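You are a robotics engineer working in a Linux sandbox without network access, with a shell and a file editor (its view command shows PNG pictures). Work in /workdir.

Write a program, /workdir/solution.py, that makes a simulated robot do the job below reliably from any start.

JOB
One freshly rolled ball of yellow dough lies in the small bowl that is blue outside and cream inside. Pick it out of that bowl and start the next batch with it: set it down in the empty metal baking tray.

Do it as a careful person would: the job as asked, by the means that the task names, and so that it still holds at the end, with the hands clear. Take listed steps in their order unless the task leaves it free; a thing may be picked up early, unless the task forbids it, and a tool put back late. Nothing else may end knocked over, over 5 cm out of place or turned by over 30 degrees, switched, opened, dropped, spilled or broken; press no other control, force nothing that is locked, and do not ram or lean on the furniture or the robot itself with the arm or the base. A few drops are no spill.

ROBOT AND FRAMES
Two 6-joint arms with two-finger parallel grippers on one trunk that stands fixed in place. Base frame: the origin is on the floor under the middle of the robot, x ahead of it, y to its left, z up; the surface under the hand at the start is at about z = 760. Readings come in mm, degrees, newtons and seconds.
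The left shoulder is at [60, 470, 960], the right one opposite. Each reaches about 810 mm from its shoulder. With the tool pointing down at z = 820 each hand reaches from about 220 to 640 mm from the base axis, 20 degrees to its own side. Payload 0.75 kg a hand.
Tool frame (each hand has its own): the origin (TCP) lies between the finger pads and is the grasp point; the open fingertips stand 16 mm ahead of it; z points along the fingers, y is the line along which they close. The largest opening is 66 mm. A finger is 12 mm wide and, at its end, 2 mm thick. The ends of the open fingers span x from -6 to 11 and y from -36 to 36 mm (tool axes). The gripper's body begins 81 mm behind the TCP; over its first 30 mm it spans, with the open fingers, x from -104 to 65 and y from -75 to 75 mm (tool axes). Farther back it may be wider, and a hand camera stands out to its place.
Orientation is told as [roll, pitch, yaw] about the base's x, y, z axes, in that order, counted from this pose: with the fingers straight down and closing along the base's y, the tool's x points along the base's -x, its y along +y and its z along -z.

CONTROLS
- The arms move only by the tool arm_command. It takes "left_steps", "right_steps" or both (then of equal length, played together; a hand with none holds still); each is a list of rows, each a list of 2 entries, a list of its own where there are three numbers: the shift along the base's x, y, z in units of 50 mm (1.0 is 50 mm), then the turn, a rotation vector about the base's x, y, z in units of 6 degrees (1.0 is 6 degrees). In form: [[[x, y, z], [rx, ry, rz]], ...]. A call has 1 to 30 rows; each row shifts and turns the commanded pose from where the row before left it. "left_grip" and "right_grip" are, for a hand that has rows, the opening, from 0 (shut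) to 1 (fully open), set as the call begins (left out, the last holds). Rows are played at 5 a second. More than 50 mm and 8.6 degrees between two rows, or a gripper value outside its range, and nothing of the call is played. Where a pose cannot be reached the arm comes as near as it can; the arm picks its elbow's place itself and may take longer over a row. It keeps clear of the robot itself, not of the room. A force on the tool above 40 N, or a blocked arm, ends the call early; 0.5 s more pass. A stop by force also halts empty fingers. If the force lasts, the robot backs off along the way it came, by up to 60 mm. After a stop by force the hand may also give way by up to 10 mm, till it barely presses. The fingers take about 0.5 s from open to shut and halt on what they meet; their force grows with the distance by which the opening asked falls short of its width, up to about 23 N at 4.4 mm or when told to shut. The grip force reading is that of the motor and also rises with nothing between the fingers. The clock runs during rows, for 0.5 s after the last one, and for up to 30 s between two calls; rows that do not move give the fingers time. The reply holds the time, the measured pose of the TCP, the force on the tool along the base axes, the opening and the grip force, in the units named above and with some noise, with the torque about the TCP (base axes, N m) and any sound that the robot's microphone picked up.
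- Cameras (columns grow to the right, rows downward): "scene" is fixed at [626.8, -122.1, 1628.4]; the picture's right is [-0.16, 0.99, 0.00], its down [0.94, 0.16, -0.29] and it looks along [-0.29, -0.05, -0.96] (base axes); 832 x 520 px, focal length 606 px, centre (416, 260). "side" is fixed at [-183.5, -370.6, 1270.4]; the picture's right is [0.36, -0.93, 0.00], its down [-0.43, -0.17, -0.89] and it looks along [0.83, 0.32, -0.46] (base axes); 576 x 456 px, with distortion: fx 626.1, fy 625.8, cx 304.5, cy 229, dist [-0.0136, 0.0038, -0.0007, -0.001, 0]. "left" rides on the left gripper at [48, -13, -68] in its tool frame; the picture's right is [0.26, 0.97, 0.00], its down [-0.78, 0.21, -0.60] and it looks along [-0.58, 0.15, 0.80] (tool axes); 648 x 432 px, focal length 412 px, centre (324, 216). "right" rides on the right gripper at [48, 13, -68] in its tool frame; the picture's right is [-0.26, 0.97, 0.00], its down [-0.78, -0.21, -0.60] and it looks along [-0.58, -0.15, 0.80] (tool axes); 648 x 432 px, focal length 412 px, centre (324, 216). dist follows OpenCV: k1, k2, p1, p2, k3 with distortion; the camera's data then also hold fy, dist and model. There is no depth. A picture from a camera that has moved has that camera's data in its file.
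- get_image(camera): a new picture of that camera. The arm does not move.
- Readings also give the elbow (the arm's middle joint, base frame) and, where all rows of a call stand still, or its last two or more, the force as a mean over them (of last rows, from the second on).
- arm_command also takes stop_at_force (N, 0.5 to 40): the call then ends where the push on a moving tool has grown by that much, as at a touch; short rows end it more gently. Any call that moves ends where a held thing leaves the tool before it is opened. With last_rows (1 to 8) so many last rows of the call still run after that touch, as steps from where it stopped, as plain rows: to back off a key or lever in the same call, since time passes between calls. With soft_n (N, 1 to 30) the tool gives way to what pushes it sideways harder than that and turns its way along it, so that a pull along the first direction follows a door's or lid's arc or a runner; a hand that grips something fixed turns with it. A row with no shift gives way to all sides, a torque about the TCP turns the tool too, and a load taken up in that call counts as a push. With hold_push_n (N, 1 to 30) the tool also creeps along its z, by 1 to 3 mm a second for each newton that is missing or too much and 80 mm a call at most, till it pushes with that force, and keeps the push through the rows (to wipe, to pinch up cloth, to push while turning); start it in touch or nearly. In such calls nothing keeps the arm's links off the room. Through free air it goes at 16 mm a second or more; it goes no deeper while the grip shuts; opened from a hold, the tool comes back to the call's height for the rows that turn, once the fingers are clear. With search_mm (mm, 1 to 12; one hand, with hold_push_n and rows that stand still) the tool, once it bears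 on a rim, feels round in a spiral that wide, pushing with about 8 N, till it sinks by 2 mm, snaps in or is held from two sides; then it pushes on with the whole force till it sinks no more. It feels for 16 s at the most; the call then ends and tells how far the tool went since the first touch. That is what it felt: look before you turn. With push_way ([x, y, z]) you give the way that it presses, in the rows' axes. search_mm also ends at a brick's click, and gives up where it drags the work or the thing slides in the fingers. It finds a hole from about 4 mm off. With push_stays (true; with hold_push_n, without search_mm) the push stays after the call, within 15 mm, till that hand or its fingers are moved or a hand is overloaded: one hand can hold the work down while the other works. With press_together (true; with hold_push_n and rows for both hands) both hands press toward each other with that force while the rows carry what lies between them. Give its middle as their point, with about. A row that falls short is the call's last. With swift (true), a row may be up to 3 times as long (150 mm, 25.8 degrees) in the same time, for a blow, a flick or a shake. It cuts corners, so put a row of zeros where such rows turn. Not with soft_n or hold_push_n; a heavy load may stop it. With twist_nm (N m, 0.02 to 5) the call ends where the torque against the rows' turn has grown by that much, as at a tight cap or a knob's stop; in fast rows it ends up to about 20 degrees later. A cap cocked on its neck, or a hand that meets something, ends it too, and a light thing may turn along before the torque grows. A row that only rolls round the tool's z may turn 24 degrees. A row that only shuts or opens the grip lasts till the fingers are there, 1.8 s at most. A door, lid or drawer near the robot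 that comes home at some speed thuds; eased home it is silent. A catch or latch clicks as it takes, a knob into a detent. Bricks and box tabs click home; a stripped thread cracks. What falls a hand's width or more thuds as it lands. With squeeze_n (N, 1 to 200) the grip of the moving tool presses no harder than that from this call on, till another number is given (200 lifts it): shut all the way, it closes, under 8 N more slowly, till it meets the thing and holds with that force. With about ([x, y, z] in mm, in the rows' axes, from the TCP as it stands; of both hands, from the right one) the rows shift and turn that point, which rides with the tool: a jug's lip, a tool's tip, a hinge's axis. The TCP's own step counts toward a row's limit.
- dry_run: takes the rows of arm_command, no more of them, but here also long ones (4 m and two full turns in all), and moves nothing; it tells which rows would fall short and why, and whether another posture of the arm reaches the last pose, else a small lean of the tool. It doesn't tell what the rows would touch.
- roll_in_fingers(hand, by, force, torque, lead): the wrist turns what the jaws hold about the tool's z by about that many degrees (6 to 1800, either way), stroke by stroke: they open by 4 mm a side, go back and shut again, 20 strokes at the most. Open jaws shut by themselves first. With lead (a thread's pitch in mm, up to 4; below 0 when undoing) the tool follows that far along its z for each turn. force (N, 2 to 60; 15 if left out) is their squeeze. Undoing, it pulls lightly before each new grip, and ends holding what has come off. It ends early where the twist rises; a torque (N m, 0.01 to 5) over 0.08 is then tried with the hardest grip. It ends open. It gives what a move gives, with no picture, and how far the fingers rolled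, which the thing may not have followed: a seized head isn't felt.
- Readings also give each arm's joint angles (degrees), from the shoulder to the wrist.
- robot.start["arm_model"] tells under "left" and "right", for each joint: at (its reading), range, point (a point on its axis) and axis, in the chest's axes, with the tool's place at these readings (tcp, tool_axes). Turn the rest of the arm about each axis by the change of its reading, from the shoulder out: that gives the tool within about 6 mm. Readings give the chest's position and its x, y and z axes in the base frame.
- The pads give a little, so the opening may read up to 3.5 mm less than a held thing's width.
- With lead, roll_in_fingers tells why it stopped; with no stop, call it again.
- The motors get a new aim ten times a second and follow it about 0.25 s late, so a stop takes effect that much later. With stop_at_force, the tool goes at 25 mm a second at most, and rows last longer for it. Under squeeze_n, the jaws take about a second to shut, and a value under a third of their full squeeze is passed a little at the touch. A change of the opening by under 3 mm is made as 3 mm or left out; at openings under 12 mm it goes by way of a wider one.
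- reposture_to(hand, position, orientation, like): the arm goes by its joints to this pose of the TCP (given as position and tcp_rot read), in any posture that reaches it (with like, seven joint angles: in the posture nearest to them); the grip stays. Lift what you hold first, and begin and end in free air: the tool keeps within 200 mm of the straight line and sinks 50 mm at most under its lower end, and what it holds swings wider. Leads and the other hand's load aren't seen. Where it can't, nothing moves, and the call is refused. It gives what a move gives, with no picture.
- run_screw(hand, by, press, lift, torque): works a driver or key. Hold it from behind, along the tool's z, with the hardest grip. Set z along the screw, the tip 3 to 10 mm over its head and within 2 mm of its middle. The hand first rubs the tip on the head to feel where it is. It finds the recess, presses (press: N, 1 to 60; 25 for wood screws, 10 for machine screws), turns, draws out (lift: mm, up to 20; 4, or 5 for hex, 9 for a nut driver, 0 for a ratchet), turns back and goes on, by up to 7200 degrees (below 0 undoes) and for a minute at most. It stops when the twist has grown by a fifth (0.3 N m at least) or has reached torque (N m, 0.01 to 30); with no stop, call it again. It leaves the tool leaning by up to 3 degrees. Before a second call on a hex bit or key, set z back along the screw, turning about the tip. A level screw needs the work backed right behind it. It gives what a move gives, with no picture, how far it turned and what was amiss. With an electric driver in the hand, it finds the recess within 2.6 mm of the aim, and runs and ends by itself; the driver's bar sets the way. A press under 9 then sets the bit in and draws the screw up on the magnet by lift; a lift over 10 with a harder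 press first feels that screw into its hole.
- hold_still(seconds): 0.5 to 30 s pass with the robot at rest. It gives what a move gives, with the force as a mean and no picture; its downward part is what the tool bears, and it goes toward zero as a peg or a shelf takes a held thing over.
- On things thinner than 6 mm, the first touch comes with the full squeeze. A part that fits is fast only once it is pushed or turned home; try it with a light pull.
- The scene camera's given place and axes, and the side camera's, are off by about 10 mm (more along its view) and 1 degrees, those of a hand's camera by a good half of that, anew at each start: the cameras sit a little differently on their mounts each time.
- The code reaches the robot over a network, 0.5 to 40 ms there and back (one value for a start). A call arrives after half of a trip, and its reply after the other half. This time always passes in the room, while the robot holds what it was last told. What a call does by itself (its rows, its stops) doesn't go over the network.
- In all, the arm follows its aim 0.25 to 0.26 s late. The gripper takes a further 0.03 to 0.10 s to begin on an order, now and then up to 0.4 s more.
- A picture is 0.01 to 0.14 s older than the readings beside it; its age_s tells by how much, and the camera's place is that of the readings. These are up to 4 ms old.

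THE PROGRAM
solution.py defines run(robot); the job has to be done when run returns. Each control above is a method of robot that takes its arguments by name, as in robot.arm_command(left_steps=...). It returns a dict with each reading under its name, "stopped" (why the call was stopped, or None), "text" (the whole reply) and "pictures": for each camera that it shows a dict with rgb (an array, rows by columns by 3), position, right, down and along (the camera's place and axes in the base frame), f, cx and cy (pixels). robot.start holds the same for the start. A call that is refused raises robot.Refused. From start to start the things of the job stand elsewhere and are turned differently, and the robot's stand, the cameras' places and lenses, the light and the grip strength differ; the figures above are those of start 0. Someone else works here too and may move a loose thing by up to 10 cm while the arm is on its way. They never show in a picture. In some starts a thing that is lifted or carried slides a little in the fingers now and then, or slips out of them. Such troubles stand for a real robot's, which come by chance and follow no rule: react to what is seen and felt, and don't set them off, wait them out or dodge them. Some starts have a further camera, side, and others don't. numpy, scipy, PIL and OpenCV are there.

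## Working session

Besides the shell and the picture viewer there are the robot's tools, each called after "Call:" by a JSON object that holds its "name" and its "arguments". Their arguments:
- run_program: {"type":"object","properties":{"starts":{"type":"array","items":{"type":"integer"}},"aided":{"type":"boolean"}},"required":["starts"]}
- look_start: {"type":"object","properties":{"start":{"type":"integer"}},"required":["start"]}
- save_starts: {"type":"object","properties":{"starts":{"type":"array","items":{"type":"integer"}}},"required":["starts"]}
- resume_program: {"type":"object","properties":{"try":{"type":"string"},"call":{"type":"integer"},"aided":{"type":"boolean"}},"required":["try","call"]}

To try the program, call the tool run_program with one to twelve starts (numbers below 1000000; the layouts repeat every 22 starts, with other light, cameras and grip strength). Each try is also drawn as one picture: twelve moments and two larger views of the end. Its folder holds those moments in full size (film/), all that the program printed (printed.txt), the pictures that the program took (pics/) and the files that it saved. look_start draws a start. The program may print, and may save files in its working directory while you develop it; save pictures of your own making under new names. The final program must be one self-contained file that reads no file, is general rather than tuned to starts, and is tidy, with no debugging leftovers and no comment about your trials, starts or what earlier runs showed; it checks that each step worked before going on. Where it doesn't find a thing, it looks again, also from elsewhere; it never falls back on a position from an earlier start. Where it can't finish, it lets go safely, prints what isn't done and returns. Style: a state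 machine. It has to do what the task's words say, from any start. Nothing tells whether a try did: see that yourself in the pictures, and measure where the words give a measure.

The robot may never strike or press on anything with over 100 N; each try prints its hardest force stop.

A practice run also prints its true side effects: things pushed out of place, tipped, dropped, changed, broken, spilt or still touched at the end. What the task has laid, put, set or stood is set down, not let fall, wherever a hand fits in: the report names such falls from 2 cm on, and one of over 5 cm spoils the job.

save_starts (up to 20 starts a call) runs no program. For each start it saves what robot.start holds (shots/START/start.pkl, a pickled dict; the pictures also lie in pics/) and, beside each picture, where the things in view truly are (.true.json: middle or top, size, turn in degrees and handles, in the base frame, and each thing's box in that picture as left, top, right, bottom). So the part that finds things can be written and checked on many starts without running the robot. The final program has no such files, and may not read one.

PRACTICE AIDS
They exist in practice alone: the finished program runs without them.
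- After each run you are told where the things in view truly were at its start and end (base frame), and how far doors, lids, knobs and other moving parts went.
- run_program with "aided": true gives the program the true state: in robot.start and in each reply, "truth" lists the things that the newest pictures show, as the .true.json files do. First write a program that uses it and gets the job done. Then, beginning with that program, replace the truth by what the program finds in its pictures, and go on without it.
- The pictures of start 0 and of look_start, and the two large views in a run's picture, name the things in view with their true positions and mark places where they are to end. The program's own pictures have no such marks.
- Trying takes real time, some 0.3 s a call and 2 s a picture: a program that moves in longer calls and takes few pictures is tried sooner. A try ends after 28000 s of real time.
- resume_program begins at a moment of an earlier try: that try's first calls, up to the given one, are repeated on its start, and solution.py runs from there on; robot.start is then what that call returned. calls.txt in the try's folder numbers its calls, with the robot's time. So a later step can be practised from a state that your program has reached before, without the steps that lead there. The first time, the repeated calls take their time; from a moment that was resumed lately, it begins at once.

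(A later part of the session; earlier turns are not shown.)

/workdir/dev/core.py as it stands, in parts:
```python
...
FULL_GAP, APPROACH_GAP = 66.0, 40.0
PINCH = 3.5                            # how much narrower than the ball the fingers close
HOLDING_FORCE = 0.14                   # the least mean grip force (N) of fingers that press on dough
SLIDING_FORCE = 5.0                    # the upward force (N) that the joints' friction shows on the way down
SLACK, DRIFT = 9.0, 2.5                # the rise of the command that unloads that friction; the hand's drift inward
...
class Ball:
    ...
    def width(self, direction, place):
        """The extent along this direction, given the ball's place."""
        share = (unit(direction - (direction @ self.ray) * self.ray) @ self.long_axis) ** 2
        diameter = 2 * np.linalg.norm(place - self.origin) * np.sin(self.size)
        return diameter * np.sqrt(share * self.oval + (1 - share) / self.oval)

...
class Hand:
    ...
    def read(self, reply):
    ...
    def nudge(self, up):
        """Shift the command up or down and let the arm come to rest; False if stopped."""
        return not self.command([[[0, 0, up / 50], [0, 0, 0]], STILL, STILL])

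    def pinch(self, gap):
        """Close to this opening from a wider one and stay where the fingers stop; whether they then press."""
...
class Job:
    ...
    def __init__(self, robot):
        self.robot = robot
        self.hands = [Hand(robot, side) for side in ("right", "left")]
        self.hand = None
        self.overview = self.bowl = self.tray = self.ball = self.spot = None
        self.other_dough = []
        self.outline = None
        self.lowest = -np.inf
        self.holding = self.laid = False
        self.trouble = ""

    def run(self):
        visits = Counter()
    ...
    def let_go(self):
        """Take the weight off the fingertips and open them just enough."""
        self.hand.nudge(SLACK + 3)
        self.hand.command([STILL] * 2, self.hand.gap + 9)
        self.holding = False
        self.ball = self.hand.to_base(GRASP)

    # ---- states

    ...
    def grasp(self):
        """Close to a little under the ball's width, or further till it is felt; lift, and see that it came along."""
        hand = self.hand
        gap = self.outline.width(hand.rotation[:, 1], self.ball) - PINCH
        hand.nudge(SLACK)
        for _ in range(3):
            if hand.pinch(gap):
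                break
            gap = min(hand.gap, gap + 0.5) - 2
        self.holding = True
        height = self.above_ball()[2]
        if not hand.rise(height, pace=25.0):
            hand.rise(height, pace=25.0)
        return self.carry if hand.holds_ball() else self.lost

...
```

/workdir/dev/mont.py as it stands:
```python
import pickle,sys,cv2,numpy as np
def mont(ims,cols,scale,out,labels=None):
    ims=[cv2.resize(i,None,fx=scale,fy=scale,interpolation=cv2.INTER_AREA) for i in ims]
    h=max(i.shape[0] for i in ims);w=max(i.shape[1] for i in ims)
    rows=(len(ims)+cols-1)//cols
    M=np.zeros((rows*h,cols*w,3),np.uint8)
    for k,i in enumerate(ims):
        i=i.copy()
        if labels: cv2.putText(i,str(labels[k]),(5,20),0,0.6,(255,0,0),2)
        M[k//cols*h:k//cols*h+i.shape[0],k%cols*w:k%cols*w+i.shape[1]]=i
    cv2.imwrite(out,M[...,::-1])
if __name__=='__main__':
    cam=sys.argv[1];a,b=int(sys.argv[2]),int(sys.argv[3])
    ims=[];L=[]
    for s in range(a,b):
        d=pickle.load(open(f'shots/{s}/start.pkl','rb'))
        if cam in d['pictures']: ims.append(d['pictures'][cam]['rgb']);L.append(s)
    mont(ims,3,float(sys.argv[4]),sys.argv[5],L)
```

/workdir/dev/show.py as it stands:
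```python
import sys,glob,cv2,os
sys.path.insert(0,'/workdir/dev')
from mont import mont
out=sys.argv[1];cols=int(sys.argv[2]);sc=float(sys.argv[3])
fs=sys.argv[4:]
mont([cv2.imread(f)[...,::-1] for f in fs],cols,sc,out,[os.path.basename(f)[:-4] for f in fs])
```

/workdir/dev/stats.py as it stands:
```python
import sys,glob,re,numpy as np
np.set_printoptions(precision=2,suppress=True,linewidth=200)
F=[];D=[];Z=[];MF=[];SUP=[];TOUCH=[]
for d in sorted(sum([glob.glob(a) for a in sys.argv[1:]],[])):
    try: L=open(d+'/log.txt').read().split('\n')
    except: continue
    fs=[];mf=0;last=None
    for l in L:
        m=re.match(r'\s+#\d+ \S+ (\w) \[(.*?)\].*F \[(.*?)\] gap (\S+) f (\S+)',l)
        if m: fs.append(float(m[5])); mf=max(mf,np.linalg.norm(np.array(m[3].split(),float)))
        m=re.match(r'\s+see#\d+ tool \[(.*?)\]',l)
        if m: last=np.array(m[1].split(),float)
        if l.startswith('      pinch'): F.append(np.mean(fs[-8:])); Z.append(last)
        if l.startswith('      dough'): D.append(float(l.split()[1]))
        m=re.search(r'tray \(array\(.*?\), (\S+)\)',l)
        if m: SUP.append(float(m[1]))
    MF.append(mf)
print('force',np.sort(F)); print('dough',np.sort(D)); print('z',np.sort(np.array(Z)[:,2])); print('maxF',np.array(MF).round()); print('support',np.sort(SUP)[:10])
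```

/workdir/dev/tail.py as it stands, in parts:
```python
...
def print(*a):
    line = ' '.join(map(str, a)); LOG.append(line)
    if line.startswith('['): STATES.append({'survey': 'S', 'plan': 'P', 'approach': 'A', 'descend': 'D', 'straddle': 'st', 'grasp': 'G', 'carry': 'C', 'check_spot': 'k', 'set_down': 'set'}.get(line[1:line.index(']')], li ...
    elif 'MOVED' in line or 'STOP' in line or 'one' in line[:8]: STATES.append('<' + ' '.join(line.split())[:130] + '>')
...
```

```bash
cd /workdir && python dev/stats.py 'runs/023_*'; cut -c1-190 runs/023_start368501/log.txt | grep -v '^$' | awk '/\[descend\]/,/\[carry\]/'; awk '/\[set_down\]/,/\[survey\]/' runs/023_start368501/log.txt | cut -c1-160
```

```text
force [0.04 0.05 0.11 0.15 0.18 0.19 0.22 0.23 0.26 0.27 0.28 0.3  0.3  0.3  0.3  0.31 0.33 0.33 0.34 0.36 0.41 0.46 0.47]
dough [19.3 19.4 20.3 20.3 20.5 20.8 21.  21.1 21.4 21.9 22.  22.4 22.5 22.5 22.6 22.8 22.8 22.8 22.8 23.  23.  23.4 23.4 24.  24.1 24.2 24.3 24.4 24.4 24.5 24.5 24.6 24.6 24.9 25.  25.1 25.1 25.2 25.2
 25.4]
z [ 8.6  8.9  9.   9.1  9.3  9.5  9.7  9.7  9.7  9.9 10.  10.  10.  10.1 10.1 10.2 10.2 10.2 10.3 10.3 10.5 10.5 10.6]
maxF [27. 26. 25. 26. 24. 25. 26. 27. 27. 25. 28. 26.]
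support [0.53 0.53 0.63 0.63 0.63 0.77 0.77 0.78 0.79 0.79]
[descend] t=9.9 #5
    #6 12.8 r [ 405.7 -334.5  855.1] rot [ 0.2  0.1 22. ] F [-12.7  -4.4   2.4] gap 39.9 f 0.0
      see#7 tool [ 6.9 -0.4 77.6] size [78.] w 25.1 oval 1.10 axis 3 base [ 399.2 -337.3  777.5] T none
    #8 14.7 r [ 409.5 -333.   814.9] rot [-0.3 -0.6 21.3] F [2.8 1.6 6.5] gap 39.9 f 0.1
      see#9 tool [11.9 -1.2 37.4] size [38.] w 25.1 oval 1.10 axis 2 base [ 399.3 -338.5  777.4] T none
[straddle] t=14.7 #9
    #10 16.7 r [ 403.4 -335.4  792.3] rot [-0.2 -0.6 21.2] F [3.3 1.6 6.3] gap 39.9 f 0.1
      see#11 tool [ 5.6 -2.5 15. ] size [15.8] w 25.2 oval 1.08 axis 178 base [ 399.2 -339.8  777.2] T none
    #12 18.2 r [ 403.2 -335.5  786.9] rot [-0.2 -0.5 21.2] F [3.2 1.9 6.5] gap 39.9 f 0.0
      see#13 tool [ 5.5 -2.6  9.7] size [10.5] w 25.5 oval 1.06 axis 173 base [ 399.1 -339.9  777.2] T none
[grasp] t=18.2 #13
    #14 19.5 r [ 399.8 -337.1  787.1] rot [-0.2  0.5 21.2] F [ 5.7  2.6 -4. ] gap 39.9 f 0.0
    #15 20.4 r [ 399.4 -337.6  786.9] rot [-0.3  0.6 21.2] F [ 9.4  4.2 -3.3] gap 30.0 f 0.0
    #16 21.6 r [ 399.2 -338.   786.7] rot [-0.4  0.6 21.1] F [ 7.   2.7 -3.8] gap 22.8 f 0.0
    #17 22.3 r [ 399.2 -338.1  786.7] rot [-0.4  0.6 20.9] F [ 6.2  2.4 -3.3] gap 22.8 f 0.1
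    #18 23.0 r [ 399.1 -338.1  786.7] rot [-0.4  0.6 20.9] F [ 5.8  2.1 -3.1] gap 22.8 f 0.1
    #19 23.8 r [ 399.1 -338.1  786.7] rot [-0.4  0.6 20.9] F [ 5.5  2.2 -2.7] gap 22.8 f 0.1
    #20 25.0 r [ 399.1 -338.4  786.7] rot [-0.3  0.6 21.1] F [ 6.3  2.6 -2.5] gap 22.8 f 0.1
    #21 25.8 r [ 399.  -338.4  786.7] rot [-0.3  0.6 21.1] F [ 6.1  2.5 -2.9] gap 22.8 f 0.0
    #22 26.5 r [ 398.9 -338.5  786.7] rot [-0.3  0.6 21.1] F [ 5.5  1.9 -2.8] gap 22.8 f 0.0
    #23 27.3 r [ 398.9 -338.5  786.7] rot [-0.3  0.6 21.1] F [ 5.6  2.  -3.1] gap 22.8 f 0.0
    #24 28.0 r [ 398.8 -338.5  786.8] rot [-0.3  0.6 21.1] F [ 5.2  1.8 -2.9] gap 22.8 f 0.1
    #25 28.8 r [ 398.8 -338.5  786.8] rot [-0.3  0.6 21.1] F [ 4.9  1.4 -3. ] gap 22.8 f 0.0
      pinch 22.0 -> 22.8 False
    #26 29.7 r [ 398.7 -338.5  786.8] rot [-0.3  0.6 21.1] F [ 5.7  1.6 -3. ] gap 28.1 f 0.2
    #27 30.7 r [ 398.6 -338.6  786.7] rot [-0.4  0.6 21.1] F [ 2.6  1.1 -3. ] gap 19.8 f 0.3
    #28 31.4 r [ 398.7 -338.6  786.7] rot [-0.4  0.6 21.1] F [ 1.3  0.5 -3. ] gap 19.8 f 0.5
    #29 32.2 r [ 398.7 -338.6  786.8] rot [-0.4  0.6 21.1] F [ 1.4  0.4 -3.2] gap 19.8 f 0.2
    #30 32.9 r [ 398.7 -338.6  786.8] rot [-0.4  0.6 21. ] F [ 4.   0.7 -3.3] gap 19.8 f 0.1
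    #31 33.7 r [ 398.6 -338.6  786.8] rot [-0.4  0.6 21. ] F [ 5.2  1.4 -3.4] gap 19.8 f 0.2
    #32 34.4 r [ 398.5 -338.5  786.8] rot [-0.4  0.6 21. ] F [ 5.2  1.4 -3.2] gap 19.8 f 0.0
    #33 35.1 r [ 398.5 -338.5  786.9] rot [-0.4  0.6 21. ] F [ 4.9  1.1 -3.3] gap 19.8 f 0.1
    #34 35.9 r [ 398.4 -338.5  786.9] rot [-0.4  0.6 21.1] F [ 4.4  1.  -2.8] gap 19.8 f 0.1
    #35 36.6 r [ 398.4 -338.5  786.9] rot [-0.4  0.6 21.1] F [ 4.3  1.1 -3.1] gap 19.8 f 0.1
    #36 37.4 r [ 398.4 -338.5  786.9] rot [-0.4  0.6 21.1] F [ 4.   1.1 -3.1] gap 19.8 f 0.1
      pinch 20.5 -> 19.8 False
    #37 38.3 r [ 398.4 -338.6  787. ] rot [-0.2  0.6 21.1] F [ 2.6  1.6 -2.7] gap 25.7 f 0.1
    #38 39.1 r [ 398.5 -338.6  787.1] rot [-0.2  0.6 21.1] F [ 1.4  0.4 -2.8] gap 15.8 f 0.9
    #39 39.8 r [ 398.5 -338.6  787.1] rot [-0.2  0.5 21.1] F [ 1.  -0.2 -3.1] gap 15.8 f 0.1
    #40 40.6 r [ 398.5 -338.5  787.2] rot [-0.2  0.5 21.1] F [ 0.8 -0.5 -3.1] gap 15.8 f 0.5
    #41 41.3 r [ 398.6 -338.5  787.2] rot [-0.2  0.5 21.1] F [ 1.1 -0.2 -3.3] gap 15.8 f 0.3
    #42 42.1 r [ 398.7 -338.4  787.6] rot [-0.2  0.5 21.2] F [ 1.7 -0.2 -3. ] gap 15.8 f 0.5
    #43 42.8 r [ 398.7 -338.3  787.7] rot [-0.2  0.5 21.2] F [ 1.2 -0.3 -2.7] gap 15.8 f 0.5
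    #44 43.6 r [ 398.8 -338.3  787.7] rot [-0.2  0.5 21.2] F [ 1.3 -0.3 -3.2] gap 15.8 f 0.9
    #45 44.3 r [ 398.8 -338.3  787.8] rot [-0.2  0.5 21.2] F [ 1.5 -0.1 -2.6] gap 15.8 f 0.3
    #46 45.1 r [ 398.8 -338.2  787.8] rot [-0.3  0.5 21.2] F [ 1.3  0.  -2.6] gap 15.8 f 0.3
    #47 45.8 r [ 398.8 -338.2  787.9] rot [-0.3  0.5 21.2] F [ 1.4 -0.1 -2.7] gap 15.8 f 0.5
      pinch 17.8 -> 15.8 True
    #48 47.6 r [ 398.6 -339.3  876.6] rot [-0.4  1.7 21.1] F [ -0.1  -0.7 -10.6] gap 15.8 f 0.1
      dough 19.3
      holds#49 True T none
[carry] t=47.6 #49
[set_down] t=55.4 #54
    #55 59.7 r [444.1 -65.  794.5] rot [-0.1 -3.4 46.5] F [3.5 3.7 5.6] gap 15.8 f 0.1
    #56 60.8 r [444.1 -64.9 791.8] rot [-0.1 -3.5 46.5] F [3.9 3.4 5.2] gap 15.8 f 0.6
    #57 62.0 r [444.1 -65.  789.3] rot [-0.1 -3.5 46.5] F [3.1 3.1 5.2] gap 15.8 f 0.0
    #58 63.1 r [444.  -64.8 786.1] rot [-0.1 -3.5 46.5] F [3.5 3.3 5.5] gap 15.8 f 0.5
    #59 64.3 r [443.7 -65.  784. ] rot [-0.1 -3.4 46.5] F [3.5 2.8 5.2] gap 15.8 f 0.2
    #60 65.4 r [443.7 -65.  782.2] rot [-0.1 -3.5 46.5] F [4.  3.3 5.3] gap 15.8 f 0.5
    #61 66.6 r [443.7 -65.  780.9] rot [-0.1 -3.5 46.5] F [-0.2  0.2  8.5] gap 15.8 f 0.5
    #62 67.7 r [442.3 -66.3 781.1] rot [-0.1 -3.  46.5] F [7.7 8.1 0.1] gap 15.8 f 0.5
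    #63 68.9 r [441.4 -69.  781.3] rot [-0.1 -2.3 46.3] F [-2.9 -2.9 -0.2] gap 24.8 f 0.0
[survey] t=68.9 #63
```

```bash
cd /workdir && ls runs/023_start368501/pics runs/023_start368501/film | grep png | tr '\n' ' '; python dev/show.py /tmp/a.png 3 0.7 $(ls runs/023_start368501/pics/*_right.png | tail -3)
```

```text
00_0s.png 01_5s.png 02_13s.png 03_24s.png 04_30s.png 05_41s.png 06_46s.png 07_54s.png 08_56s.png 09_67s.png 10_74s.png 11_74s.png 000_left.png 000_right.png 000_scene.png 000_side.png 004_scene.png 006_right.png 009_right.png 011_right.png 013_right.png 016_right.png 057_right.png 058_scene.png 062_right.png 063_scene.png 079_scene.png 
```

View /tmp/a.png

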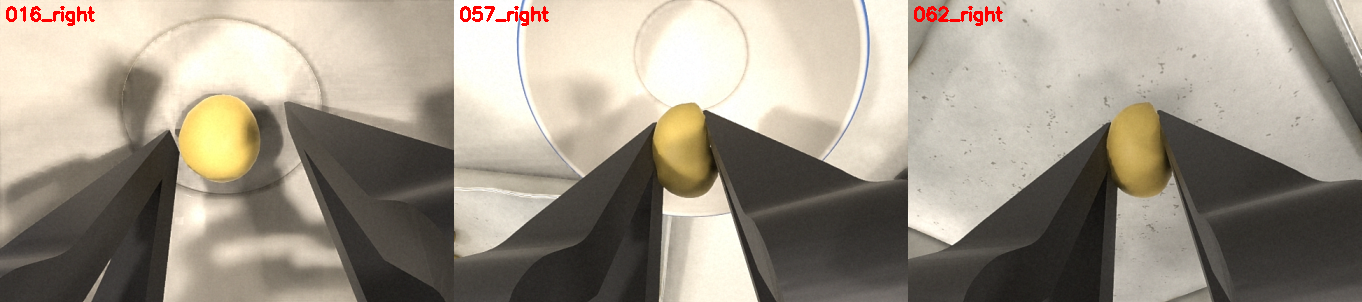

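View /workdir/runs/023_start368501/film.png

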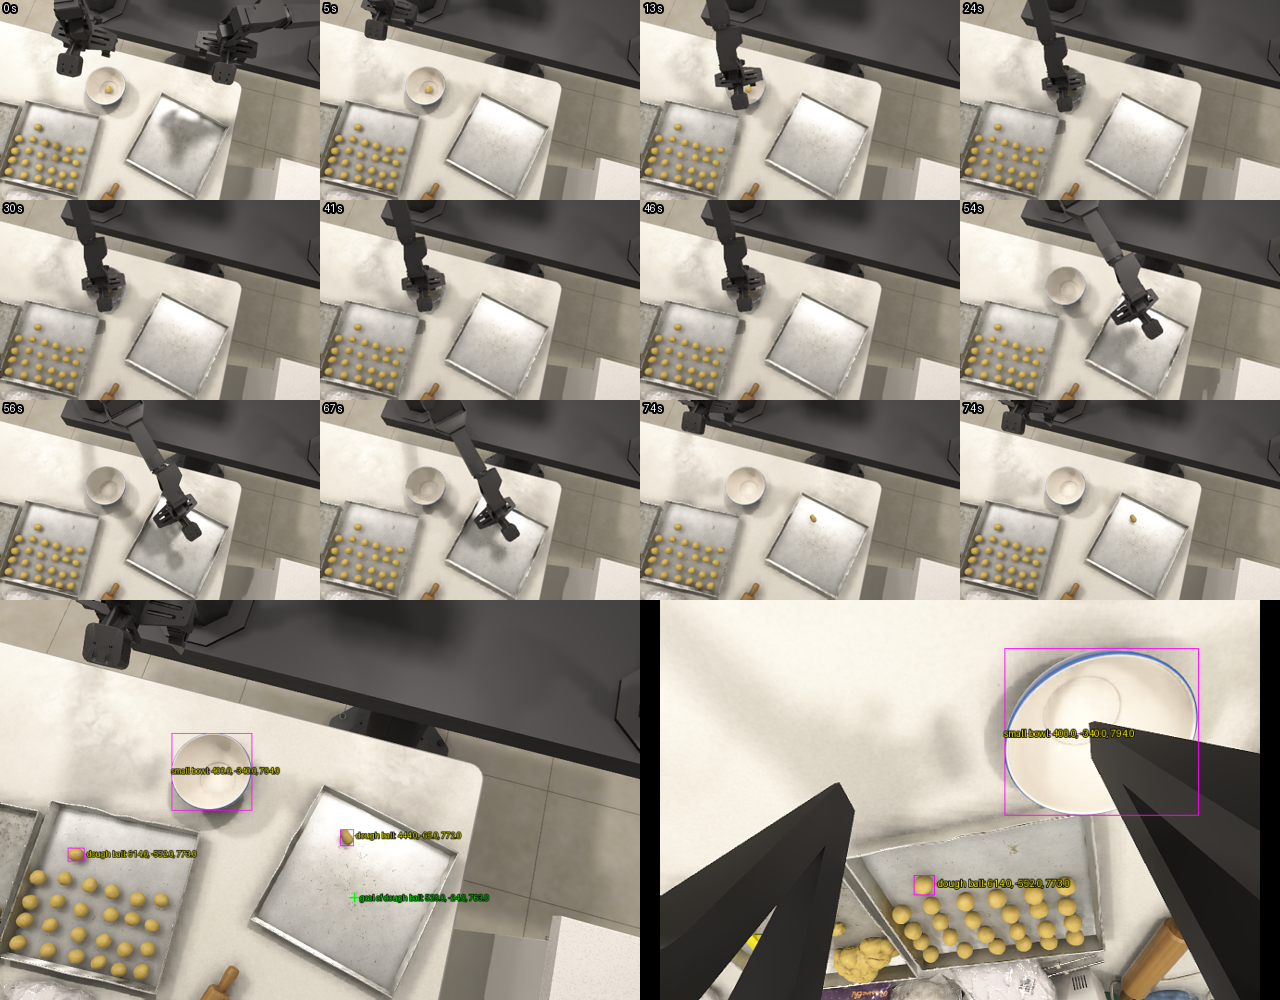

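```bash
cd /workdir && cat > dev/pinch_stats.py <<'E'
import sys,glob,re,numpy as np
rows=[]
for d in sorted(sum([glob.glob(a) for a in sys.argv[1:]],[])):
    try: L=open(d+'/log.txt').read().split('\n')
    except: continue
    fs=[];w=None;k=0
    for l in L:
        m=re.match(r'\s+#\d+ \S+ (\w) \[(.*?)\].*F \[(.*?)\] gap (\S+) f (\S+)',l)
        if m: fs.append(float(m[5])); side=m[1]
        m=re.match(r'\s+see#\d+ tool \[(.*?)\].* w (\S+) oval (\S+)',l)
        if m: w=float(m[2]); z=np.array(m[1].split(),float); oval=float(m[3]); k=0
        m=re.match(r'\s+pinch (\S+) -> (\S+) (\w+)',l)
        if m: k+=1; rows.append((w-float(m[2]),np.mean(fs[-8:]),np.mean(fs[-10:-8]),w,float(m[1]),float(m[2]),k,side,oval,z,m[3],d[5:]))
for r in sorted(rows,key=lambda r:r[0]):
    print('pen %.1f f %.2f f0 %.2f w %.1f ask %.1f got %.1f try %d %s oval %.2f %s %s %s'%r)
E
python dev/pinch_stats.py 'runs/01[89]_*' 'runs/02[023]_*' | awk '{ if ($2<2.9 || $2>4.9 || $4<0.2 || $14>1) print; else n++ } END {print n, "others"}'
```

```text
pen 2.7 f 0.05 f0 0.05 w 25.5 ask 22.0 got 22.8 try 1 r oval 1.06 [ 5.5 -2.6  9.7] False 023_start368501
pen 2.9 f 0.17 f0 0.40 w 28.0 ask 24.5 got 25.1 try 1 l oval 1.12 [ 4.9  2.3 10.4] True 022_start764416
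pen 3.1 f 0.04 f0 0.00 w 27.6 ask 24.1 got 24.5 try 1 l oval 1.12 [ 5.  -0.9 10.5] False 023_start163449
pen 3.2 f 0.14 f0 0.05 w 27.3 ask 23.8 got 24.1 try 1 l oval 1.12 [ 6.2 -2.1 10.2] False 022_start671556
pen 3.3 f 0.15 f0 0.30 w 26.2 ask 22.7 got 22.9 try 1 r oval 1.10 [5.9 0.3 9.2] True 020_start999983
pen 3.4 f 0.18 f0 0.15 w 28.4 ask 24.9 got 25.0 try 1 l oval 1.18 [ 6.9  1.2 10.2] True 023_start147241
pen 3.4 f 0.12 f0 0.40 w 25.6 ask 22.1 got 22.2 try 1 r oval 1.08 [ 7.8 -1.   8.6] False 022_start935910
pen 3.5 f 0.19 f0 0.30 w 26.6 ask 23.1 got 23.1 try 1 r oval 1.12 [ 6.3 -1.1  9.5] True 023_start163449
pen 3.6 f 0.19 f0 0.40 w 26.6 ask 23.1 got 23.0 try 1 r oval 1.12 [ 5.9  1.  10.2] True 019_start33
pen 3.8 f 0.17 f0 0.15 w 25.9 ask 22.4 got 22.1 try 1 r oval 1.12 [ 7.   2.4 10.5] True 020_start70013
pen 5.1 f 0.22 f0 0.10 w 27.3 ask 22.1 got 22.2 try 2 l oval 1.12 [ 6.2 -2.1 10.2] True 022_start671556
pen 5.2 f 0.25 f0 0.35 w 28.0 ask 24.5 got 22.8 try 1 l oval 1.12 [ 6.6 -0.1 10.7] True 020_start64
pen 5.3 f 0.28 f0 0.25 w 27.8 ask 24.3 got 22.5 try 1 l oval 1.13 [ 6.2 -0.2  9.5] True 019_start37
pen 5.3 f 0.20 f0 0.20 w 25.6 ask 20.2 got 20.3 try 2 r oval 1.08 [ 7.8 -1.   8.6] True 022_start935910
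pen 5.6 f 0.24 f0 0.55 w 26.1 ask 22.6 got 20.5 try 1 r oval 1.10 [6.1 0.4 8.4] True 019_start39
pen 5.7 f 0.20 f0 0.30 w 25.9 ask 22.4 got 20.2 try 1 r oval 1.09 [6.6 1.4 9.5] True 020_start300021
pen 5.7 f 0.22 f0 0.05 w 25.9 ask 22.4 got 20.2 try 1 r oval 1.11 [ 4.9 -0.1  9.1] True 023_start147241
pen 5.7 f 0.11 f0 0.40 w 25.5 ask 20.5 got 19.8 try 2 r oval 1.06 [ 5.5 -2.6  9.7] False 023_start368501
pen 5.8 f 0.28 f0 0.75 w 27.4 ask 23.9 got 21.6 try 1 l oval 1.12 [ 7.  -2.8  9.7] True 020_start1002
pen 6.3 f 0.20 f0 0.65 w 26.9 ask 23.4 got 20.6 try 1 l oval 1.06 [ 5.4  0.8 10.4] True 020_start70013
pen 7.3 f 0.15 f0 0.95 w 27.6 ask 22.5 got 20.3 try 2 l oval 1.12 [ 5.  -0.9 10.5] True 023_start163449
pen 9.7 f 0.47 f0 0.50 w 25.5 ask 17.8 got 15.8 try 3 r oval 1.06 [ 5.5 -2.6  9.7] True 023_start368501
62 others
```

```bash
cd /workdir && python - <<'E'
s=open('dev/core.py').read()
def rep(a,b):
    global s
    assert s.count(a)==1,a
    s=s.replace(a,b)
rep("PINCH = 3.5                            # how much narrower than the ball the fingers close\n",
    "PINCH, DEEP_PINCH = 3.5, 4.8           # how much narrower than the ball the fingers close; what holds even unfelt\n")
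rep('''        gap = self.outline.width(hand.rotation[:, 1], self.ball) - PINCH
        hand.nudge(SLACK)
        for _ in range(3):
            if hand.pinch(gap):
                break
''','''        width = self.outline.width(hand.rotation[:, 1], self.ball)
        gap = width - PINCH
        hand.nudge(SLACK)
        for _ in range(3):
            if hand.pinch(gap) or width - hand.gap > DEEP_PINCH + 2 * self.losses:
                break
''')
rep('''        self.holding = self.laid = False
        self.trouble = ""
''','''        self.holding = self.laid = False
        self.losses = 0
        self.trouble = ""
''')
rep('''        self.holding = False
        self.ball = self.hand.position
''','''        self.holding = False
        self.losses += 1
        self.ball = self.hand.position
''')
open('dev/core.py','w').write(s)
E
awk 'length>120' dev/core.py; cat dev/faults.py; cat dev/core.py dev/tail.py > solution.py; python -c "import solution"; python - <<'E'
import random
random.seed(77)
print([22*random.randrange(100,45000)+l for l in list(range(22))*3])
E
```

```text
# ======== fault injection (practice only) ========
FAULTS = {(531,-28): ('slip','right',0.55), (530,-24): ('slip','right',1.0), (543,151): ('lift',), (622,242): ('slip','left',0.45),
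          (546,249): ('ball',-70,60), (535,143): ('tray',-60,-70), (534,95): ('tray',60,60), (546,291): ('blind',2,False),
          (541,-47): ('blind',99,True), (545,286): ('slip','right',0.5), (591,157): ('slip','right',0.3), (547,229): ('ball',30,-40)}
_run = run
def run(robot):
    T = [t for t in robot.start['truth'] if t['name'] == 'spare baking tray' and 'centre' in t][0]['centre']
    fault = FAULTS[min(FAULTS, key=lambda k: np.hypot(k[0] - T[0], k[1] - T[1]))]
    STATES.append(str(fault)); done = []; phase = ['']
    for n in ('carry', 'grasp', 'survey', 'set_down'):
        def w(n=n, f=getattr(Job, n)):
            def g(self):
                phase[0] = n; r = f(self); phase[0] = ''
                if n == 'survey' and not done:
                    if fault[0] == 'ball': d = np.array([*fault[1:], 0.]); self.ball = self.ball + d; self.bowl = self.bowl + d; done.append(1)
                    if fault[0] == 'tray': self.tray.middle = self.tray.middle + fault[1:]; done.append(1)
                return r
            g.__name__ = n; setattr(Job, n, g)
        w()
    class R:
        start = dict(robot.start); Refused = robot.Refused
        def get_image(self, camera):
            rep = robot.get_image(camera=camera)
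            if fault[0] == 'blind' and camera == 'scene' and len(done) < fault[1]:
                done.append(1); p = rep['pictures']['scene']; p['rgb'] = np.full_like(p['rgb'], 180)
            return rep
        def arm_command(self, **k):
            s = 'left' if 'left_steps' in k else 'right'; rows = k[s + '_steps']
            flat = np.linalg.norm(np.sum([r[0] for r in rows], axis=0)[:2]) * 50
            hit = fault[0] == 'slip' and phase[0] == 'carry' and s == fault[1] and flat > 60
            hit = hit or fault[0] == 'lift' and phase[0] == 'grasp' and len(rows) > 3
            if hit and not done:
                done.append(1); n = max(1, int(round(len(rows) * (0.5 if fault[0] == 'lift' else fault[2]))))
                rep = robot.arm_command(**{s + '_steps': rows[:n]}); g = rep[s + '_finger_gap']
                robot.arm_command(**{s + '_steps': [STILL], s + '_grip': (g + 7) / 66})
                rep = robot.arm_command(**{s + '_steps': [STILL], s + '_grip': g / 66})
                rep['stopped'] = 'The call stopped: injected slip'
                return rep
            return robot.arm_command(**k)
    if fault[0] == 'blind' and fault[2]: R.start['pictures'] = {k: v for k, v in R.start['pictures'].items() if k != 'side'}
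    _run(R())
[366564, 472077, 286684, 348923, 280636, 168085, 423660, 688827, 806572, 883617, 345080, 211937, 803672, 911473, 955408, 723991, 5714, 405829, 43094, 719001, 251172, 277925, 733634, 562409, 265850, 480131, 465700, 171319, 127892, 796605, 377572, 772077, 679348, 297737, 327460, 278577, 105834, 118925, 290746, 809749, 633200, 860527, 778974, 112221, 146146, 307913, 476368, 128725, 139044, 833959, 667200, 116585, 777840, 155725, 394250, 643445, 906302, 798151, 177356, 508875, 765946, 83507, 584800, 842069, 875356, 767755]
```

Call:
{"name": "run_program", "arguments": {"starts": [366564,472077,286684,348923,280636,168085,423660,688827,806572,883617,345080,312707]}}

```text
start 366564: the program ran to its end; ended at 57 s after 46 calls; force stops 0; side effects: none; picture: runs/024_start366564/film.png
truly, at the start (base frame, mm): dough ball middle [400.0, -340.0, 778.0]; spare baking tray top [531.0, -28.0, 763.0], turned 86.0 degrees; small bowl middle [400.0, -340.0, 794.0], turned -90.0 degrees; dough ball middle [650.0, -366.0, 774.0]; dough ball middle [662.0, -409.0, 773.0]; dough ball middle [661.0, -461.0, 774.0]; dough ball middle [699.0, -367.0, 774.0]; dough ball middle [614.0, -552.0, 773.0]; dough ball middle [697.0, -406.0, 772.0]; tray of dough balls middle [666.0, -474.0, 774.0], turned -87.0 degrees; dough ball middle [661.0, -505.0, 772.0]; spare baking tray middle [531.0, -28.0, 774.0], turned 86.0 degrees; dough ball middle [702.0, -447.0, 773.0]; dough ball middle [740.0, -360.0, 773.0]; dough ball middle [661.0, -555.0, 774.0]; dough ball middle [707.0, -503.0, 773.0]
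truly, at the end (base frame, mm): dough ball middle [471.0, -90.0, 772.0]; spare baking tray top [531.0, -28.0, 763.0], turned 86.0 degrees; small bowl middle [400.0, -340.0, 794.0], turned -90.0 degrees; dough ball middle [614.0, -552.0, 773.0]
truly, parts that move: countertop oven door turns from 0 (shut) to 88 (open) degrees: -0 at the start, -0 to -0 on the way, -0 at the end
S P A D st G p1 C k set S P <Done: the dough ball lies in the empty baking tray.>

start 472077: the program ran to its end; ended at 55 s after 45 calls; force stops 0; side effects: none; picture: runs/024_start472077/film.png
truly, at the start (base frame, mm): dough ball middle [400.0, -340.0, 778.0]; spare baking tray top [530.0, -24.0, 763.0], turned -12.0 degrees; small bowl middle [400.0, -340.0, 794.0], turned -90.0 degrees; spare baking tray middle [530.0, -24.0, 774.0], turned -12.0 degrees; dough ball middle [614.0, -552.0, 773.0]; dough ball middle [650.0, -366.0, 774.0]; dough ball middle [662.0, -409.0, 773.0]; dough ball middle [661.0, -461.0, 774.0]; dough ball middle [661.0, -505.0, 772.0]; tray of dough balls middle [666.0, -474.0, 774.0], turned -87.0 degrees; dough ball middle [661.0, -555.0, 774.0]; dough ball middle [697.0, -406.0, 772.0]; dough ball middle [702.0, -447.0, 773.0]; dough ball middle [699.0, -367.0, 774.0]; dough ball middle [707.0, -503.0, 773.0]; dough ball middle [674.0, -603.0, 774.0]
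truly, at the end (base frame, mm): dough ball middle [465.0, -73.0, 772.0]; spare baking tray top [529.0, -24.0, 763.0], turned -12.0 degrees; small bowl middle [400.0, -340.0, 794.0], turned -90.0 degrees; countertop oven timer dial middle [643.0, 358.0, 1025.0], turned to 0.0 degrees (shut 0.0, open 270.0); dough ball middle [614.0, -552.0, 773.0]
truly, parts that move: countertop oven timer dial turns from 0 (shut) to 270 (open) degrees: 0 at the start, 0 to 0 on the way, 0 at the end
S P A D st G p1 C k set S P <Done: the dough ball lies in the empty baking tray.>

start 286684: the program ran to its end; ended at 114 s after 96 calls; force stops 0; side effects: none; picture: runs/024_start286684/film.png
truly, at the start (base frame, mm): dough ball middle [400.0, -140.0, 778.0]; spare baking tray top [543.0, 151.0, 763.0], turned -8.0 degrees; small bowl middle [400.0, -140.0, 794.0], turned -90.0 degrees; spare baking tray middle [543.0, 151.0, 774.0], turned -8.0 degrees; dough ball middle [650.0, -166.0, 774.0]; dough ball middle [662.0, -210.0, 773.0]; dough ball middle [661.0, -261.0, 774.0]; dough ball middle [614.0, -353.0, 773.0]; tray of dough balls middle [666.0, -275.0, 774.0], turned -87.0 degrees; dough ball middle [661.0, -305.0, 772.0]; dough ball middle [699.0, -167.0, 774.0]; dough ball middle [697.0, -206.0, 772.0]
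truly, at the end (base frame, mm): dough ball middle [550.0, 182.0, 771.0]; spare baking tray top [543.0, 153.0, 763.0], turned -8.0 degrees; small bowl middle [400.0, -140.0, 794.0], turned -90.0 degrees; dough ball middle [614.0, -353.0, 773.0]
S P A D st G p1 C k set S P A D st G p1 C k set S P <Done: the dough ball lies in the empty baking tray.>

start 348923: the program ran to its end; ended at 110 s after 90 calls; force stops 0; side effects: none; picture: runs/024_start348923/film.png
truly, at the start (base frame, mm): dough ball middle [400.0, -140.0, 778.0]; spare baking tray top [622.0, 242.0, 763.0], turned 90.0 degrees; small bowl middle [400.0, -140.0, 794.0], turned -90.0 degrees; spare baking tray middle [622.0, 242.0, 774.0], turned 90.0 degrees; dough ball middle [650.0, -166.0, 774.0]; dough ball middle [662.0, -210.0, 773.0]; dough ball middle [661.0, -261.0, 774.0]; dough ball middle [699.0, -167.0, 774.0]; tray of dough balls middle [666.0, -275.0, 774.0], turned -87.0 degrees; dough ball middle [697.0, -206.0, 772.0]; dough ball middle [661.0, -305.0, 772.0]; dough ball middle [702.0, -247.0, 773.0]; dough ball middle [661.0, -356.0, 774.0]; dough ball middle [740.0, -160.0, 773.0]; countertop oven timer dial middle [643.0, 558.0, 1025.0], turned to 0.0 degrees (shut 0.0, open 270.0); dough ball middle [707.0, -303.0, 773.0]
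truly, at the end (base frame, mm): dough ball middle [588.0, 278.0, 771.0]; spare baking tray top [622.0, 242.0, 763.0], turned 90.0 degrees; countertop oven timer dial middle [643.0, 558.0, 1025.0], turned to 0.0 degrees (shut 0.0, open 270.0); small bowl middle [400.0, -140.0, 794.0], turned -90.0 degrees; countertop oven temperature dial middle [643.0, 558.0, 1147.0], turned to 0.0 degrees (shut 0.0, open 270.0); dough ball middle [614.0, -353.0, 773.0]
truly, parts that move: countertop oven timer dial turns from 0 (shut) to 270 (open) degrees: 0 at the start, 0 to 0 on the way, 0 at the end; countertop oven temperature dial turns from 0 (shut) to 270 (open) degrees: 0 at the start, 0 to 0 on the way, 0 at the end
S P A D st G p1 C k set S P A D st G p1 C k set S P <Done: the dough ball lies in the empty baking tray.>

start 280636: the program ran to its end; ended at 122 s after 106 calls; force stops 0; side effects: none; picture: runs/024_start280636/film.png
truly, at the start (base frame, mm): dough ball middle [400.0, -140.0, 778.0]; spare baking tray top [546.0, 249.0, 763.0], turned -103.0 degrees; small bowl middle [400.0, -140.0, 794.0], turned -90.0 degrees; spare baking tray middle [546.0, 249.0, 774.0], turned -103.0 degrees; dough ball middle [650.0, -166.0, 774.0]
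truly, at the end (base frame, mm): dough ball middle [539.0, 253.0, 771.0]; spare baking tray top [545.0, 249.0, 763.0], turned -103.0 degrees; small bowl middle [400.0, -140.0, 794.0], turned -90.0 degrees; spare baking tray middle [545.0, 249.0, 774.0], turned -103.0 degrees; dough ball middle [614.0, -353.0, 773.0]
S P A D st G p0 p1 C k set S P A D st G p1 C k set S P <Done: the dough ball lies in the empty baking tray.>

start 168085: the program ran to its end; ended at 112 s after 93 calls; force stops 0; side effects: none; picture: runs/024_start168085/film.png
truly, at the start (base frame, mm): dough ball middle [400.0, -140.0, 778.0]; spare baking tray top [535.0, 143.0, 763.0], turned 5.0 degrees; small bowl middle [400.0, -140.0, 794.0], turned -90.0 degrees; spare baking tray middle [535.0, 143.0, 774.0], turned 5.0 degrees; dough ball middle [650.0, -166.0, 774.0]; dough ball middle [662.0, -210.0, 773.0]; dough ball middle [661.0, -261.0, 774.0]; dough ball middle [614.0, -353.0, 773.0]; dough ball middle [699.0, -167.0, 774.0]; tray of dough balls middle [666.0, -275.0, 774.0], turned -87.0 degrees; dough ball middle [697.0, -206.0, 772.0]; dough ball middle [661.0, -305.0, 772.0]; dough ball middle [702.0, -247.0, 773.0]
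truly, at the end (base frame, mm): dough ball middle [525.0, 146.0, 771.0]; spare baking tray top [535.0, 144.0, 763.0], turned 5.0 degrees; small bowl middle [400.0, -140.0, 794.0], turned -90.0 degrees; dough ball middle [614.0, -353.0, 773.0]
S P A D st G p1 C k set S P A D st G p1 C k set S P <Done: the dough ball lies in the empty baking tray.>

start 423660: the program ran to its end; ended at 112 s after 92 calls; force stops 0; side effects: none; picture: runs/024_start423660/film.png
truly, at the start (base frame, mm): dough ball middle [400.0, -40.0, 778.0]; spare baking tray top [546.0, 291.0, 763.0], turned 96.0 degrees; small bowl middle [400.0, -40.0, 794.0], turned -90.0 degrees; spare baking tray middle [546.0, 291.0, 774.0], turned 96.0 degrees; dough ball middle [650.0, -66.0, 774.0]; dough ball middle [614.0, -253.0, 773.0]; dough ball middle [662.0, -110.0, 773.0]; dough ball middle [661.0, -161.0, 774.0]; dough ball middle [661.0, -205.0, 772.0]; tray of dough balls middle [666.0, -175.0, 774.0], turned -87.0 degrees; dough ball middle [697.0, -106.0, 772.0]; dough ball middle [699.0, -67.0, 774.0]; dough ball middle [661.0, -256.0, 774.0]; dough ball middle [702.0, -147.0, 773.0]; dough ball middle [707.0, -203.0, 773.0]; dough ball middle [673.0, -303.0, 774.0]
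truly, at the end (base frame, mm): dough ball middle [557.0, 287.0, 772.0]; spare baking tray top [546.0, 292.0, 763.0], turned 96.0 degrees; spare baking tray middle [546.0, 292.0, 774.0], turned 96.0 degrees; countertop oven timer dial middle [643.0, 658.0, 1025.0], turned to 0.0 degrees (shut 0.0, open 270.0)
truly, parts that move: countertop oven timer dial turns from 0 (shut) to 270 (open) degrees: 0 at the start, 0 to 0 on the way, 0 at the end
S P A D st G p1 C k set S P A D st G p1 C k set S P <Done: the dough ball lies in the empty baking tray.>

start 688827: the program ran to its end; ended at 57 s after 46 calls; force stops 0; side effects: none; picture: runs/024_start688827/film.png
truly, at the start (base frame, mm): dough ball middle [400.0, -240.0, 778.0]; spare baking tray top [534.0, 95.0, 763.0], turned -175.0 degrees; small bowl middle [400.0, -240.0, 794.0], turned -90.0 degrees; spare baking tray middle [534.0, 95.0, 774.0], turned -175.0 degrees; dough ball middle [650.0, -266.0, 774.0]; dough ball middle [662.0, -309.0, 773.0]; dough ball middle [661.0, -361.0, 774.0]; dough ball middle [614.0, -452.0, 773.0]; tray of dough balls middle [666.0, -374.0, 774.0], turned -87.0 degrees; dough ball middle [699.0, -267.0, 774.0]; dough ball middle [661.0, -405.0, 772.0]; dough ball middle [697.0, -306.0, 772.0]; dough ball middle [702.0, -347.0, 773.0]; dough ball middle [661.0, -455.0, 774.0]; dough ball middle [740.0, -260.0, 773.0]; dough ball middle [707.0, -403.0, 773.0]
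truly, at the end (base frame, mm): dough ball middle [472.0, 10.0, 772.0]; spare baking tray top [534.0, 94.0, 763.0], turned -175.0 degrees; small bowl middle [400.0, -240.0, 794.0], turned -90.0 degrees; dough ball middle [614.0, -452.0, 773.0]
S P A D st G p1 C k set S P <Done: the dough ball lies in the empty baking tray.>

start 806572: the program ran to its end; ended at 57 s after 48 calls; force stops 0; side effects: none; picture: runs/024_start806572/film.png
truly, at the start (base frame, mm): dough ball middle [400.0, -340.0, 778.0]; spare baking tray top [541.0, -47.0, 763.0], turned -85.0 degrees; small bowl middle [400.0, -340.0, 794.0], turned -90.0 degrees; spare baking tray middle [541.0, -47.0, 774.0], turned -85.0 degrees; dough ball middle [650.0, -366.0, 774.0]; dough ball middle [614.0, -552.0, 773.0]; dough ball middle [662.0, -409.0, 773.0]; dough ball middle [661.0, -461.0, 774.0]; dough ball middle [661.0, -505.0, 772.0]; tray of dough balls middle [666.0, -474.0, 774.0], turned -87.0 degrees; dough ball middle [697.0, -406.0, 772.0]; dough ball middle [699.0, -367.0, 774.0]
truly, at the end (base frame, mm): dough ball middle [494.0, -118.0, 772.0]; spare baking tray top [540.0, -46.0, 763.0], turned -85.0 degrees; small bowl middle [400.0, -340.0, 794.0], turned -90.0 degrees; countertop oven timer dial middle [643.0, 358.0, 1025.0], turned to 0.0 degrees (shut 0.0, open 270.0); countertop oven temperature dial middle [643.0, 358.0, 1147.0], turned to 0.0 degrees (shut 0.0, open 270.0); dough ball middle [614.0, -552.0, 773.0]
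truly, parts that move: countertop oven timer dial turns from 0 (shut) to 270 (open) degrees: 0 at the start, 0 to 0 on the way, 0 at the end; countertop oven temperature dial turns from 0 (shut) to 270 (open) degrees: 0 at the start, 0 to 0 on the way, 0 at the end
S P A D st G p1 C k set S P <Done: the dough ball lies in the empty baking tray.>

start 883617: the program ran to its end; ended at 129 s after 108 calls; force stops 0; side effects: none; picture: runs/024_start883617/film.png
truly, at the start (base frame, mm): dough ball middle [400.0, -40.0, 778.0]; spare baking tray top [545.0, 286.0, 763.0], turned -87.0 degrees; small bowl middle [400.0, -40.0, 794.0], turned -90.0 degrees; spare baking tray middle [545.0, 286.0, 774.0], turned -87.0 degrees
truly, at the end (base frame, mm): dough ball middle [541.0, 283.0, 771.0]; spare baking tray top [545.0, 286.0, 763.0], turned -87.0 degrees; spare baking tray middle [545.0, 286.0, 774.0], turned -87.0 degrees
S P A D st G p1 C k set S P A D st G p0 p1 C k set S P <Done: the dough ball lies in the empty baking tray.>

start 345080: the program ran to its end; ended at 112 s after 92 calls; force stops 0; side effects: none; picture: runs/024_start345080/film.png
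truly, at the start (base frame, mm): dough ball middle [450.0, -90.0, 778.0]; spare baking tray top [591.0, 157.0, 763.0], turned -178.0 degrees; small bowl middle [450.0, -90.0, 794.0], turned -90.0 degrees; spare baking tray middle [591.0, 157.0, 774.0], turned -178.0 degrees; dough ball middle [700.0, -116.0, 774.0]; dough ball middle [664.0, -302.0, 773.0]; dough ball middle [712.0, -159.0, 773.0]; dough ball middle [711.0, -211.0, 774.0]; dough ball middle [711.0, -255.0, 772.0]; tray of dough balls middle [716.0, -224.0, 774.0], turned -87.0 degrees; dough ball middle [747.0, -156.0, 772.0]; dough ball middle [711.0, -305.0, 774.0]; dough ball middle [749.0, -117.0, 774.0]; dough ball middle [752.0, -197.0, 773.0]; dough ball middle [757.0, -253.0, 773.0]; dough ball middle [724.0, -353.0, 774.0]
truly, at the end (base frame, mm): dough ball middle [540.0, 212.0, 771.0]; spare baking tray top [592.0, 159.0, 763.0], turned -178.0 degrees; small bowl middle [450.0, -90.0, 794.0], turned -90.0 degrees
S P A D st G p1 C k set S P A D st G p1 C k set S P <Done: the dough ball lies in the empty baking tray.>

start 312707: the program ran to its end; ended at 120 s after 102 calls; force stops 0; side effects: none; picture: runs/024_start312707/film.png
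truly, at the start (base frame, mm): dough ball middle [400.0, -140.0, 778.0]; spare baking tray top [540.0, 128.0, 763.0], turned 3.0 degrees; small bowl middle [400.0, -140.0, 794.0], turned -90.0 degrees; spare baking tray middle [540.0, 128.0, 774.0], turned 3.0 degrees
truly, at the end (base frame, mm): dough ball middle [515.0, 142.0, 771.0]; spare baking tray top [540.0, 129.0, 763.0], turned 3.0 degrees; small bowl middle [400.0, -140.0, 794.0], turned -90.0 degrees; countertop oven timer dial middle [643.0, 559.0, 1025.0], turned to 0.0 degrees (shut 0.0, open 270.0); countertop oven temperature dial middle [643.0, 559.0, 1147.0], turned to 0.0 degrees (shut 0.0, open 270.0); dough ball middle [614.0, -352.0, 773.0]
truly, parts that move: countertop oven timer dial turns from 0 (shut) to 270 (open) degrees: 0 at the start, 0 to 0 on the way, 0 at the end; countertop oven temperature dial turns from 0 (shut) to 270 (open) degrees: 0 at the start, 0 to 0 on the way, 0 at the end
S P A D st G p1 C k set S P A D st G p0 p1 C k set S P <Done: the dough ball lies in the empty baking tray.>
```

```bash
cd /workdir && python - <<'E'
s=open('dev/core.py').read()
a="PINCH, DEEP_PINCH = 3.5, 4.8           # how much narrower than the ball the fingers close; what holds even unfelt\n"
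b="PINCH = 3.5                            # how much narrower than the ball the fingers close\nDEEP_PINCH = 4.8                       # from here on a tighter grip would only squash the dough\n"
assert a in s
open('dev/core.py','w').write(s.replace(a,b))
E
cp dev/core.py solution.py && python -c "import solution" && (python -m pyflakes solution.py 2>/dev/null; true) && wc -l solution.py && grep -n -i "open(\|truth\|print(\|start [0-9]\|trial\|debug" solution.py; sed -n 1,42p solution.py; python dev/stats.py 'runs/024_*'; python dev/pinch_stats.py 'runs/024_*' | cut -c1-60 | tail -5; md5sum solution.py
```

```text
785 solution.py
663:            print("Done: the dough ball lies in the empty baking tray.")
776:        print(f"Not done: the dough ball has not been set down in the tray; {self.trouble}.")
"""Take the dough ball out of the blue bowl and set it down in the empty baking tray.

The fixed camera finds the bowl, the ball and the tray; the hand's camera guides the fingers
onto the ball. The dough yields to about a newton, so it is gripped by width, not by force.
Where no hand reaches both bowl and tray, the ball rests on the counter while the hands change.
"""
from collections import Counter
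from dataclasses import dataclass

import cv2
import numpy as np
from scipy.ndimage import binary_fill_holes
from scipy.optimize import least_squares
from scipy.spatial.transform import Rotation

# Lengths are in mm and angles in degrees, in the base frame unless told otherwise.
COUNTER_Z = 760.0
BALL_RADIUS, BALL_RISE = 13.1, 10.0    # the rise is its middle's height over what it lies on
BOWL_RADIUS, BOWL_RIM_Z, BOWL_FLOOR_Z = 74.0, COUNTER_Z + 67, COUNTER_Z + 8
TRAY_HALF, TRAY_RIM_Z, TRAY_FLOOR_Z = 142.0, COUNTER_Z + 27, COUNTER_Z + 3
MAP_X, MAP_Y, MAP_STEP = (180.0, 960.0), (-720.0, 660.0), 2.0
BURNT_OUT = 250                        # the pixel value from which a colour channel is over-exposed

TIP_Z = 16.0                           # the fingertips, along the tool's z
GRASP = np.array([4.0, 0.0, 9.5])      # the ball's middle between the pads, in the tool frame
FULL_GAP, APPROACH_GAP = 66.0, 40.0
PINCH = 3.5                            # how much narrower than the ball the fingers close
DEEP_PINCH = 4.8                       # from here on a tighter grip would only squash the dough
HOLDING_FORCE = 0.14                   # the least mean grip force (N) of fingers that press on dough
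SLIDING_FORCE = 5.0                    # the upward force (N) that the joints' friction shows on the way down
SLACK, DRIFT = 9.0, 2.5                # the rise of the command that unloads that friction; the hand's drift inward
WALL_MARGINS = 72.0, 56.0, 42.0        # between the ball's new place and the tray's walls, the best first
BOWL_LEAN, OPEN_LEAN = 6.0, 22.0       # the fingers' lean that is planned with, in the bowl and elsewhere
OVER_BOWL_Z, OVER_TRAY_Z, TRAVEL_Z = BOWL_RIM_Z + 50, TRAY_RIM_Z + 42, BOWL_RIM_Z + 85

UP = np.array([0.0, 0.0, 1.0])
FINGERS_DOWN = np.diag([-1.0, 1.0, -1.0])
STILL = [[0, 0, 0], [0, 0, 0]]


def unit(v):
    return v / np.linalg.norm(v, axis=-1, keepdims=True)
force [0.04 0.11 0.14 0.2  0.23 0.24 0.24 0.24 0.25 0.26 0.26 0.26 0.26 0.29 0.32 0.32 0.32 0.33 0.34 0.34 0.35 0.38 0.41]
dough [18.2 19.7 20.6 20.7 20.8 21.3 22.  22.1 22.1 22.3 22.7 22.7 23.1 23.1 23.1 23.3 23.4 23.5 23.7 23.9 24.3 24.4 24.5 24.6 24.6 24.6 24.7 24.7 24.8 24.9 24.9 25.  25.  25.  25.1 25.1 25.1 25.2 25.5
 25.5]
z [ 7.9  8.5  8.5  9.   9.2  9.2  9.2  9.3  9.3  9.4  9.4  9.4  9.5  9.9 10.1 10.1 10.2 10.3 10.3 10.4 10.4 10.4 10.4]
maxF [24. 24. 27. 27. 27. 26. 27. 26. 26. 22. 23. 27.]
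support [0.46 0.48 0.5  0.51 0.53 0.58 0.6  0.61 0.66 0.68]
pen 4.6 f 0.33 f0 0.50 w 24.9 ask 19.9 got 20.3 try 2 r oval
pen 4.9 f 0.26 f0 0.25 w 27.6 ask 24.1 got 22.7 try 1 l oval
pen 5.7 f 0.29 f0 0.55 w 27.8 ask 22.1 got 22.1 try 2 l oval
pen 5.7 f 0.32 f0 0.25 w 29.8 ask 24.0 got 24.1 try 2 l oval
pen 6.0 f 0.41 f0 0.25 w 25.9 ask 22.4 got 19.9 try 1 r oval
723063d5654040979266a83e3afe450d  solution.py
```

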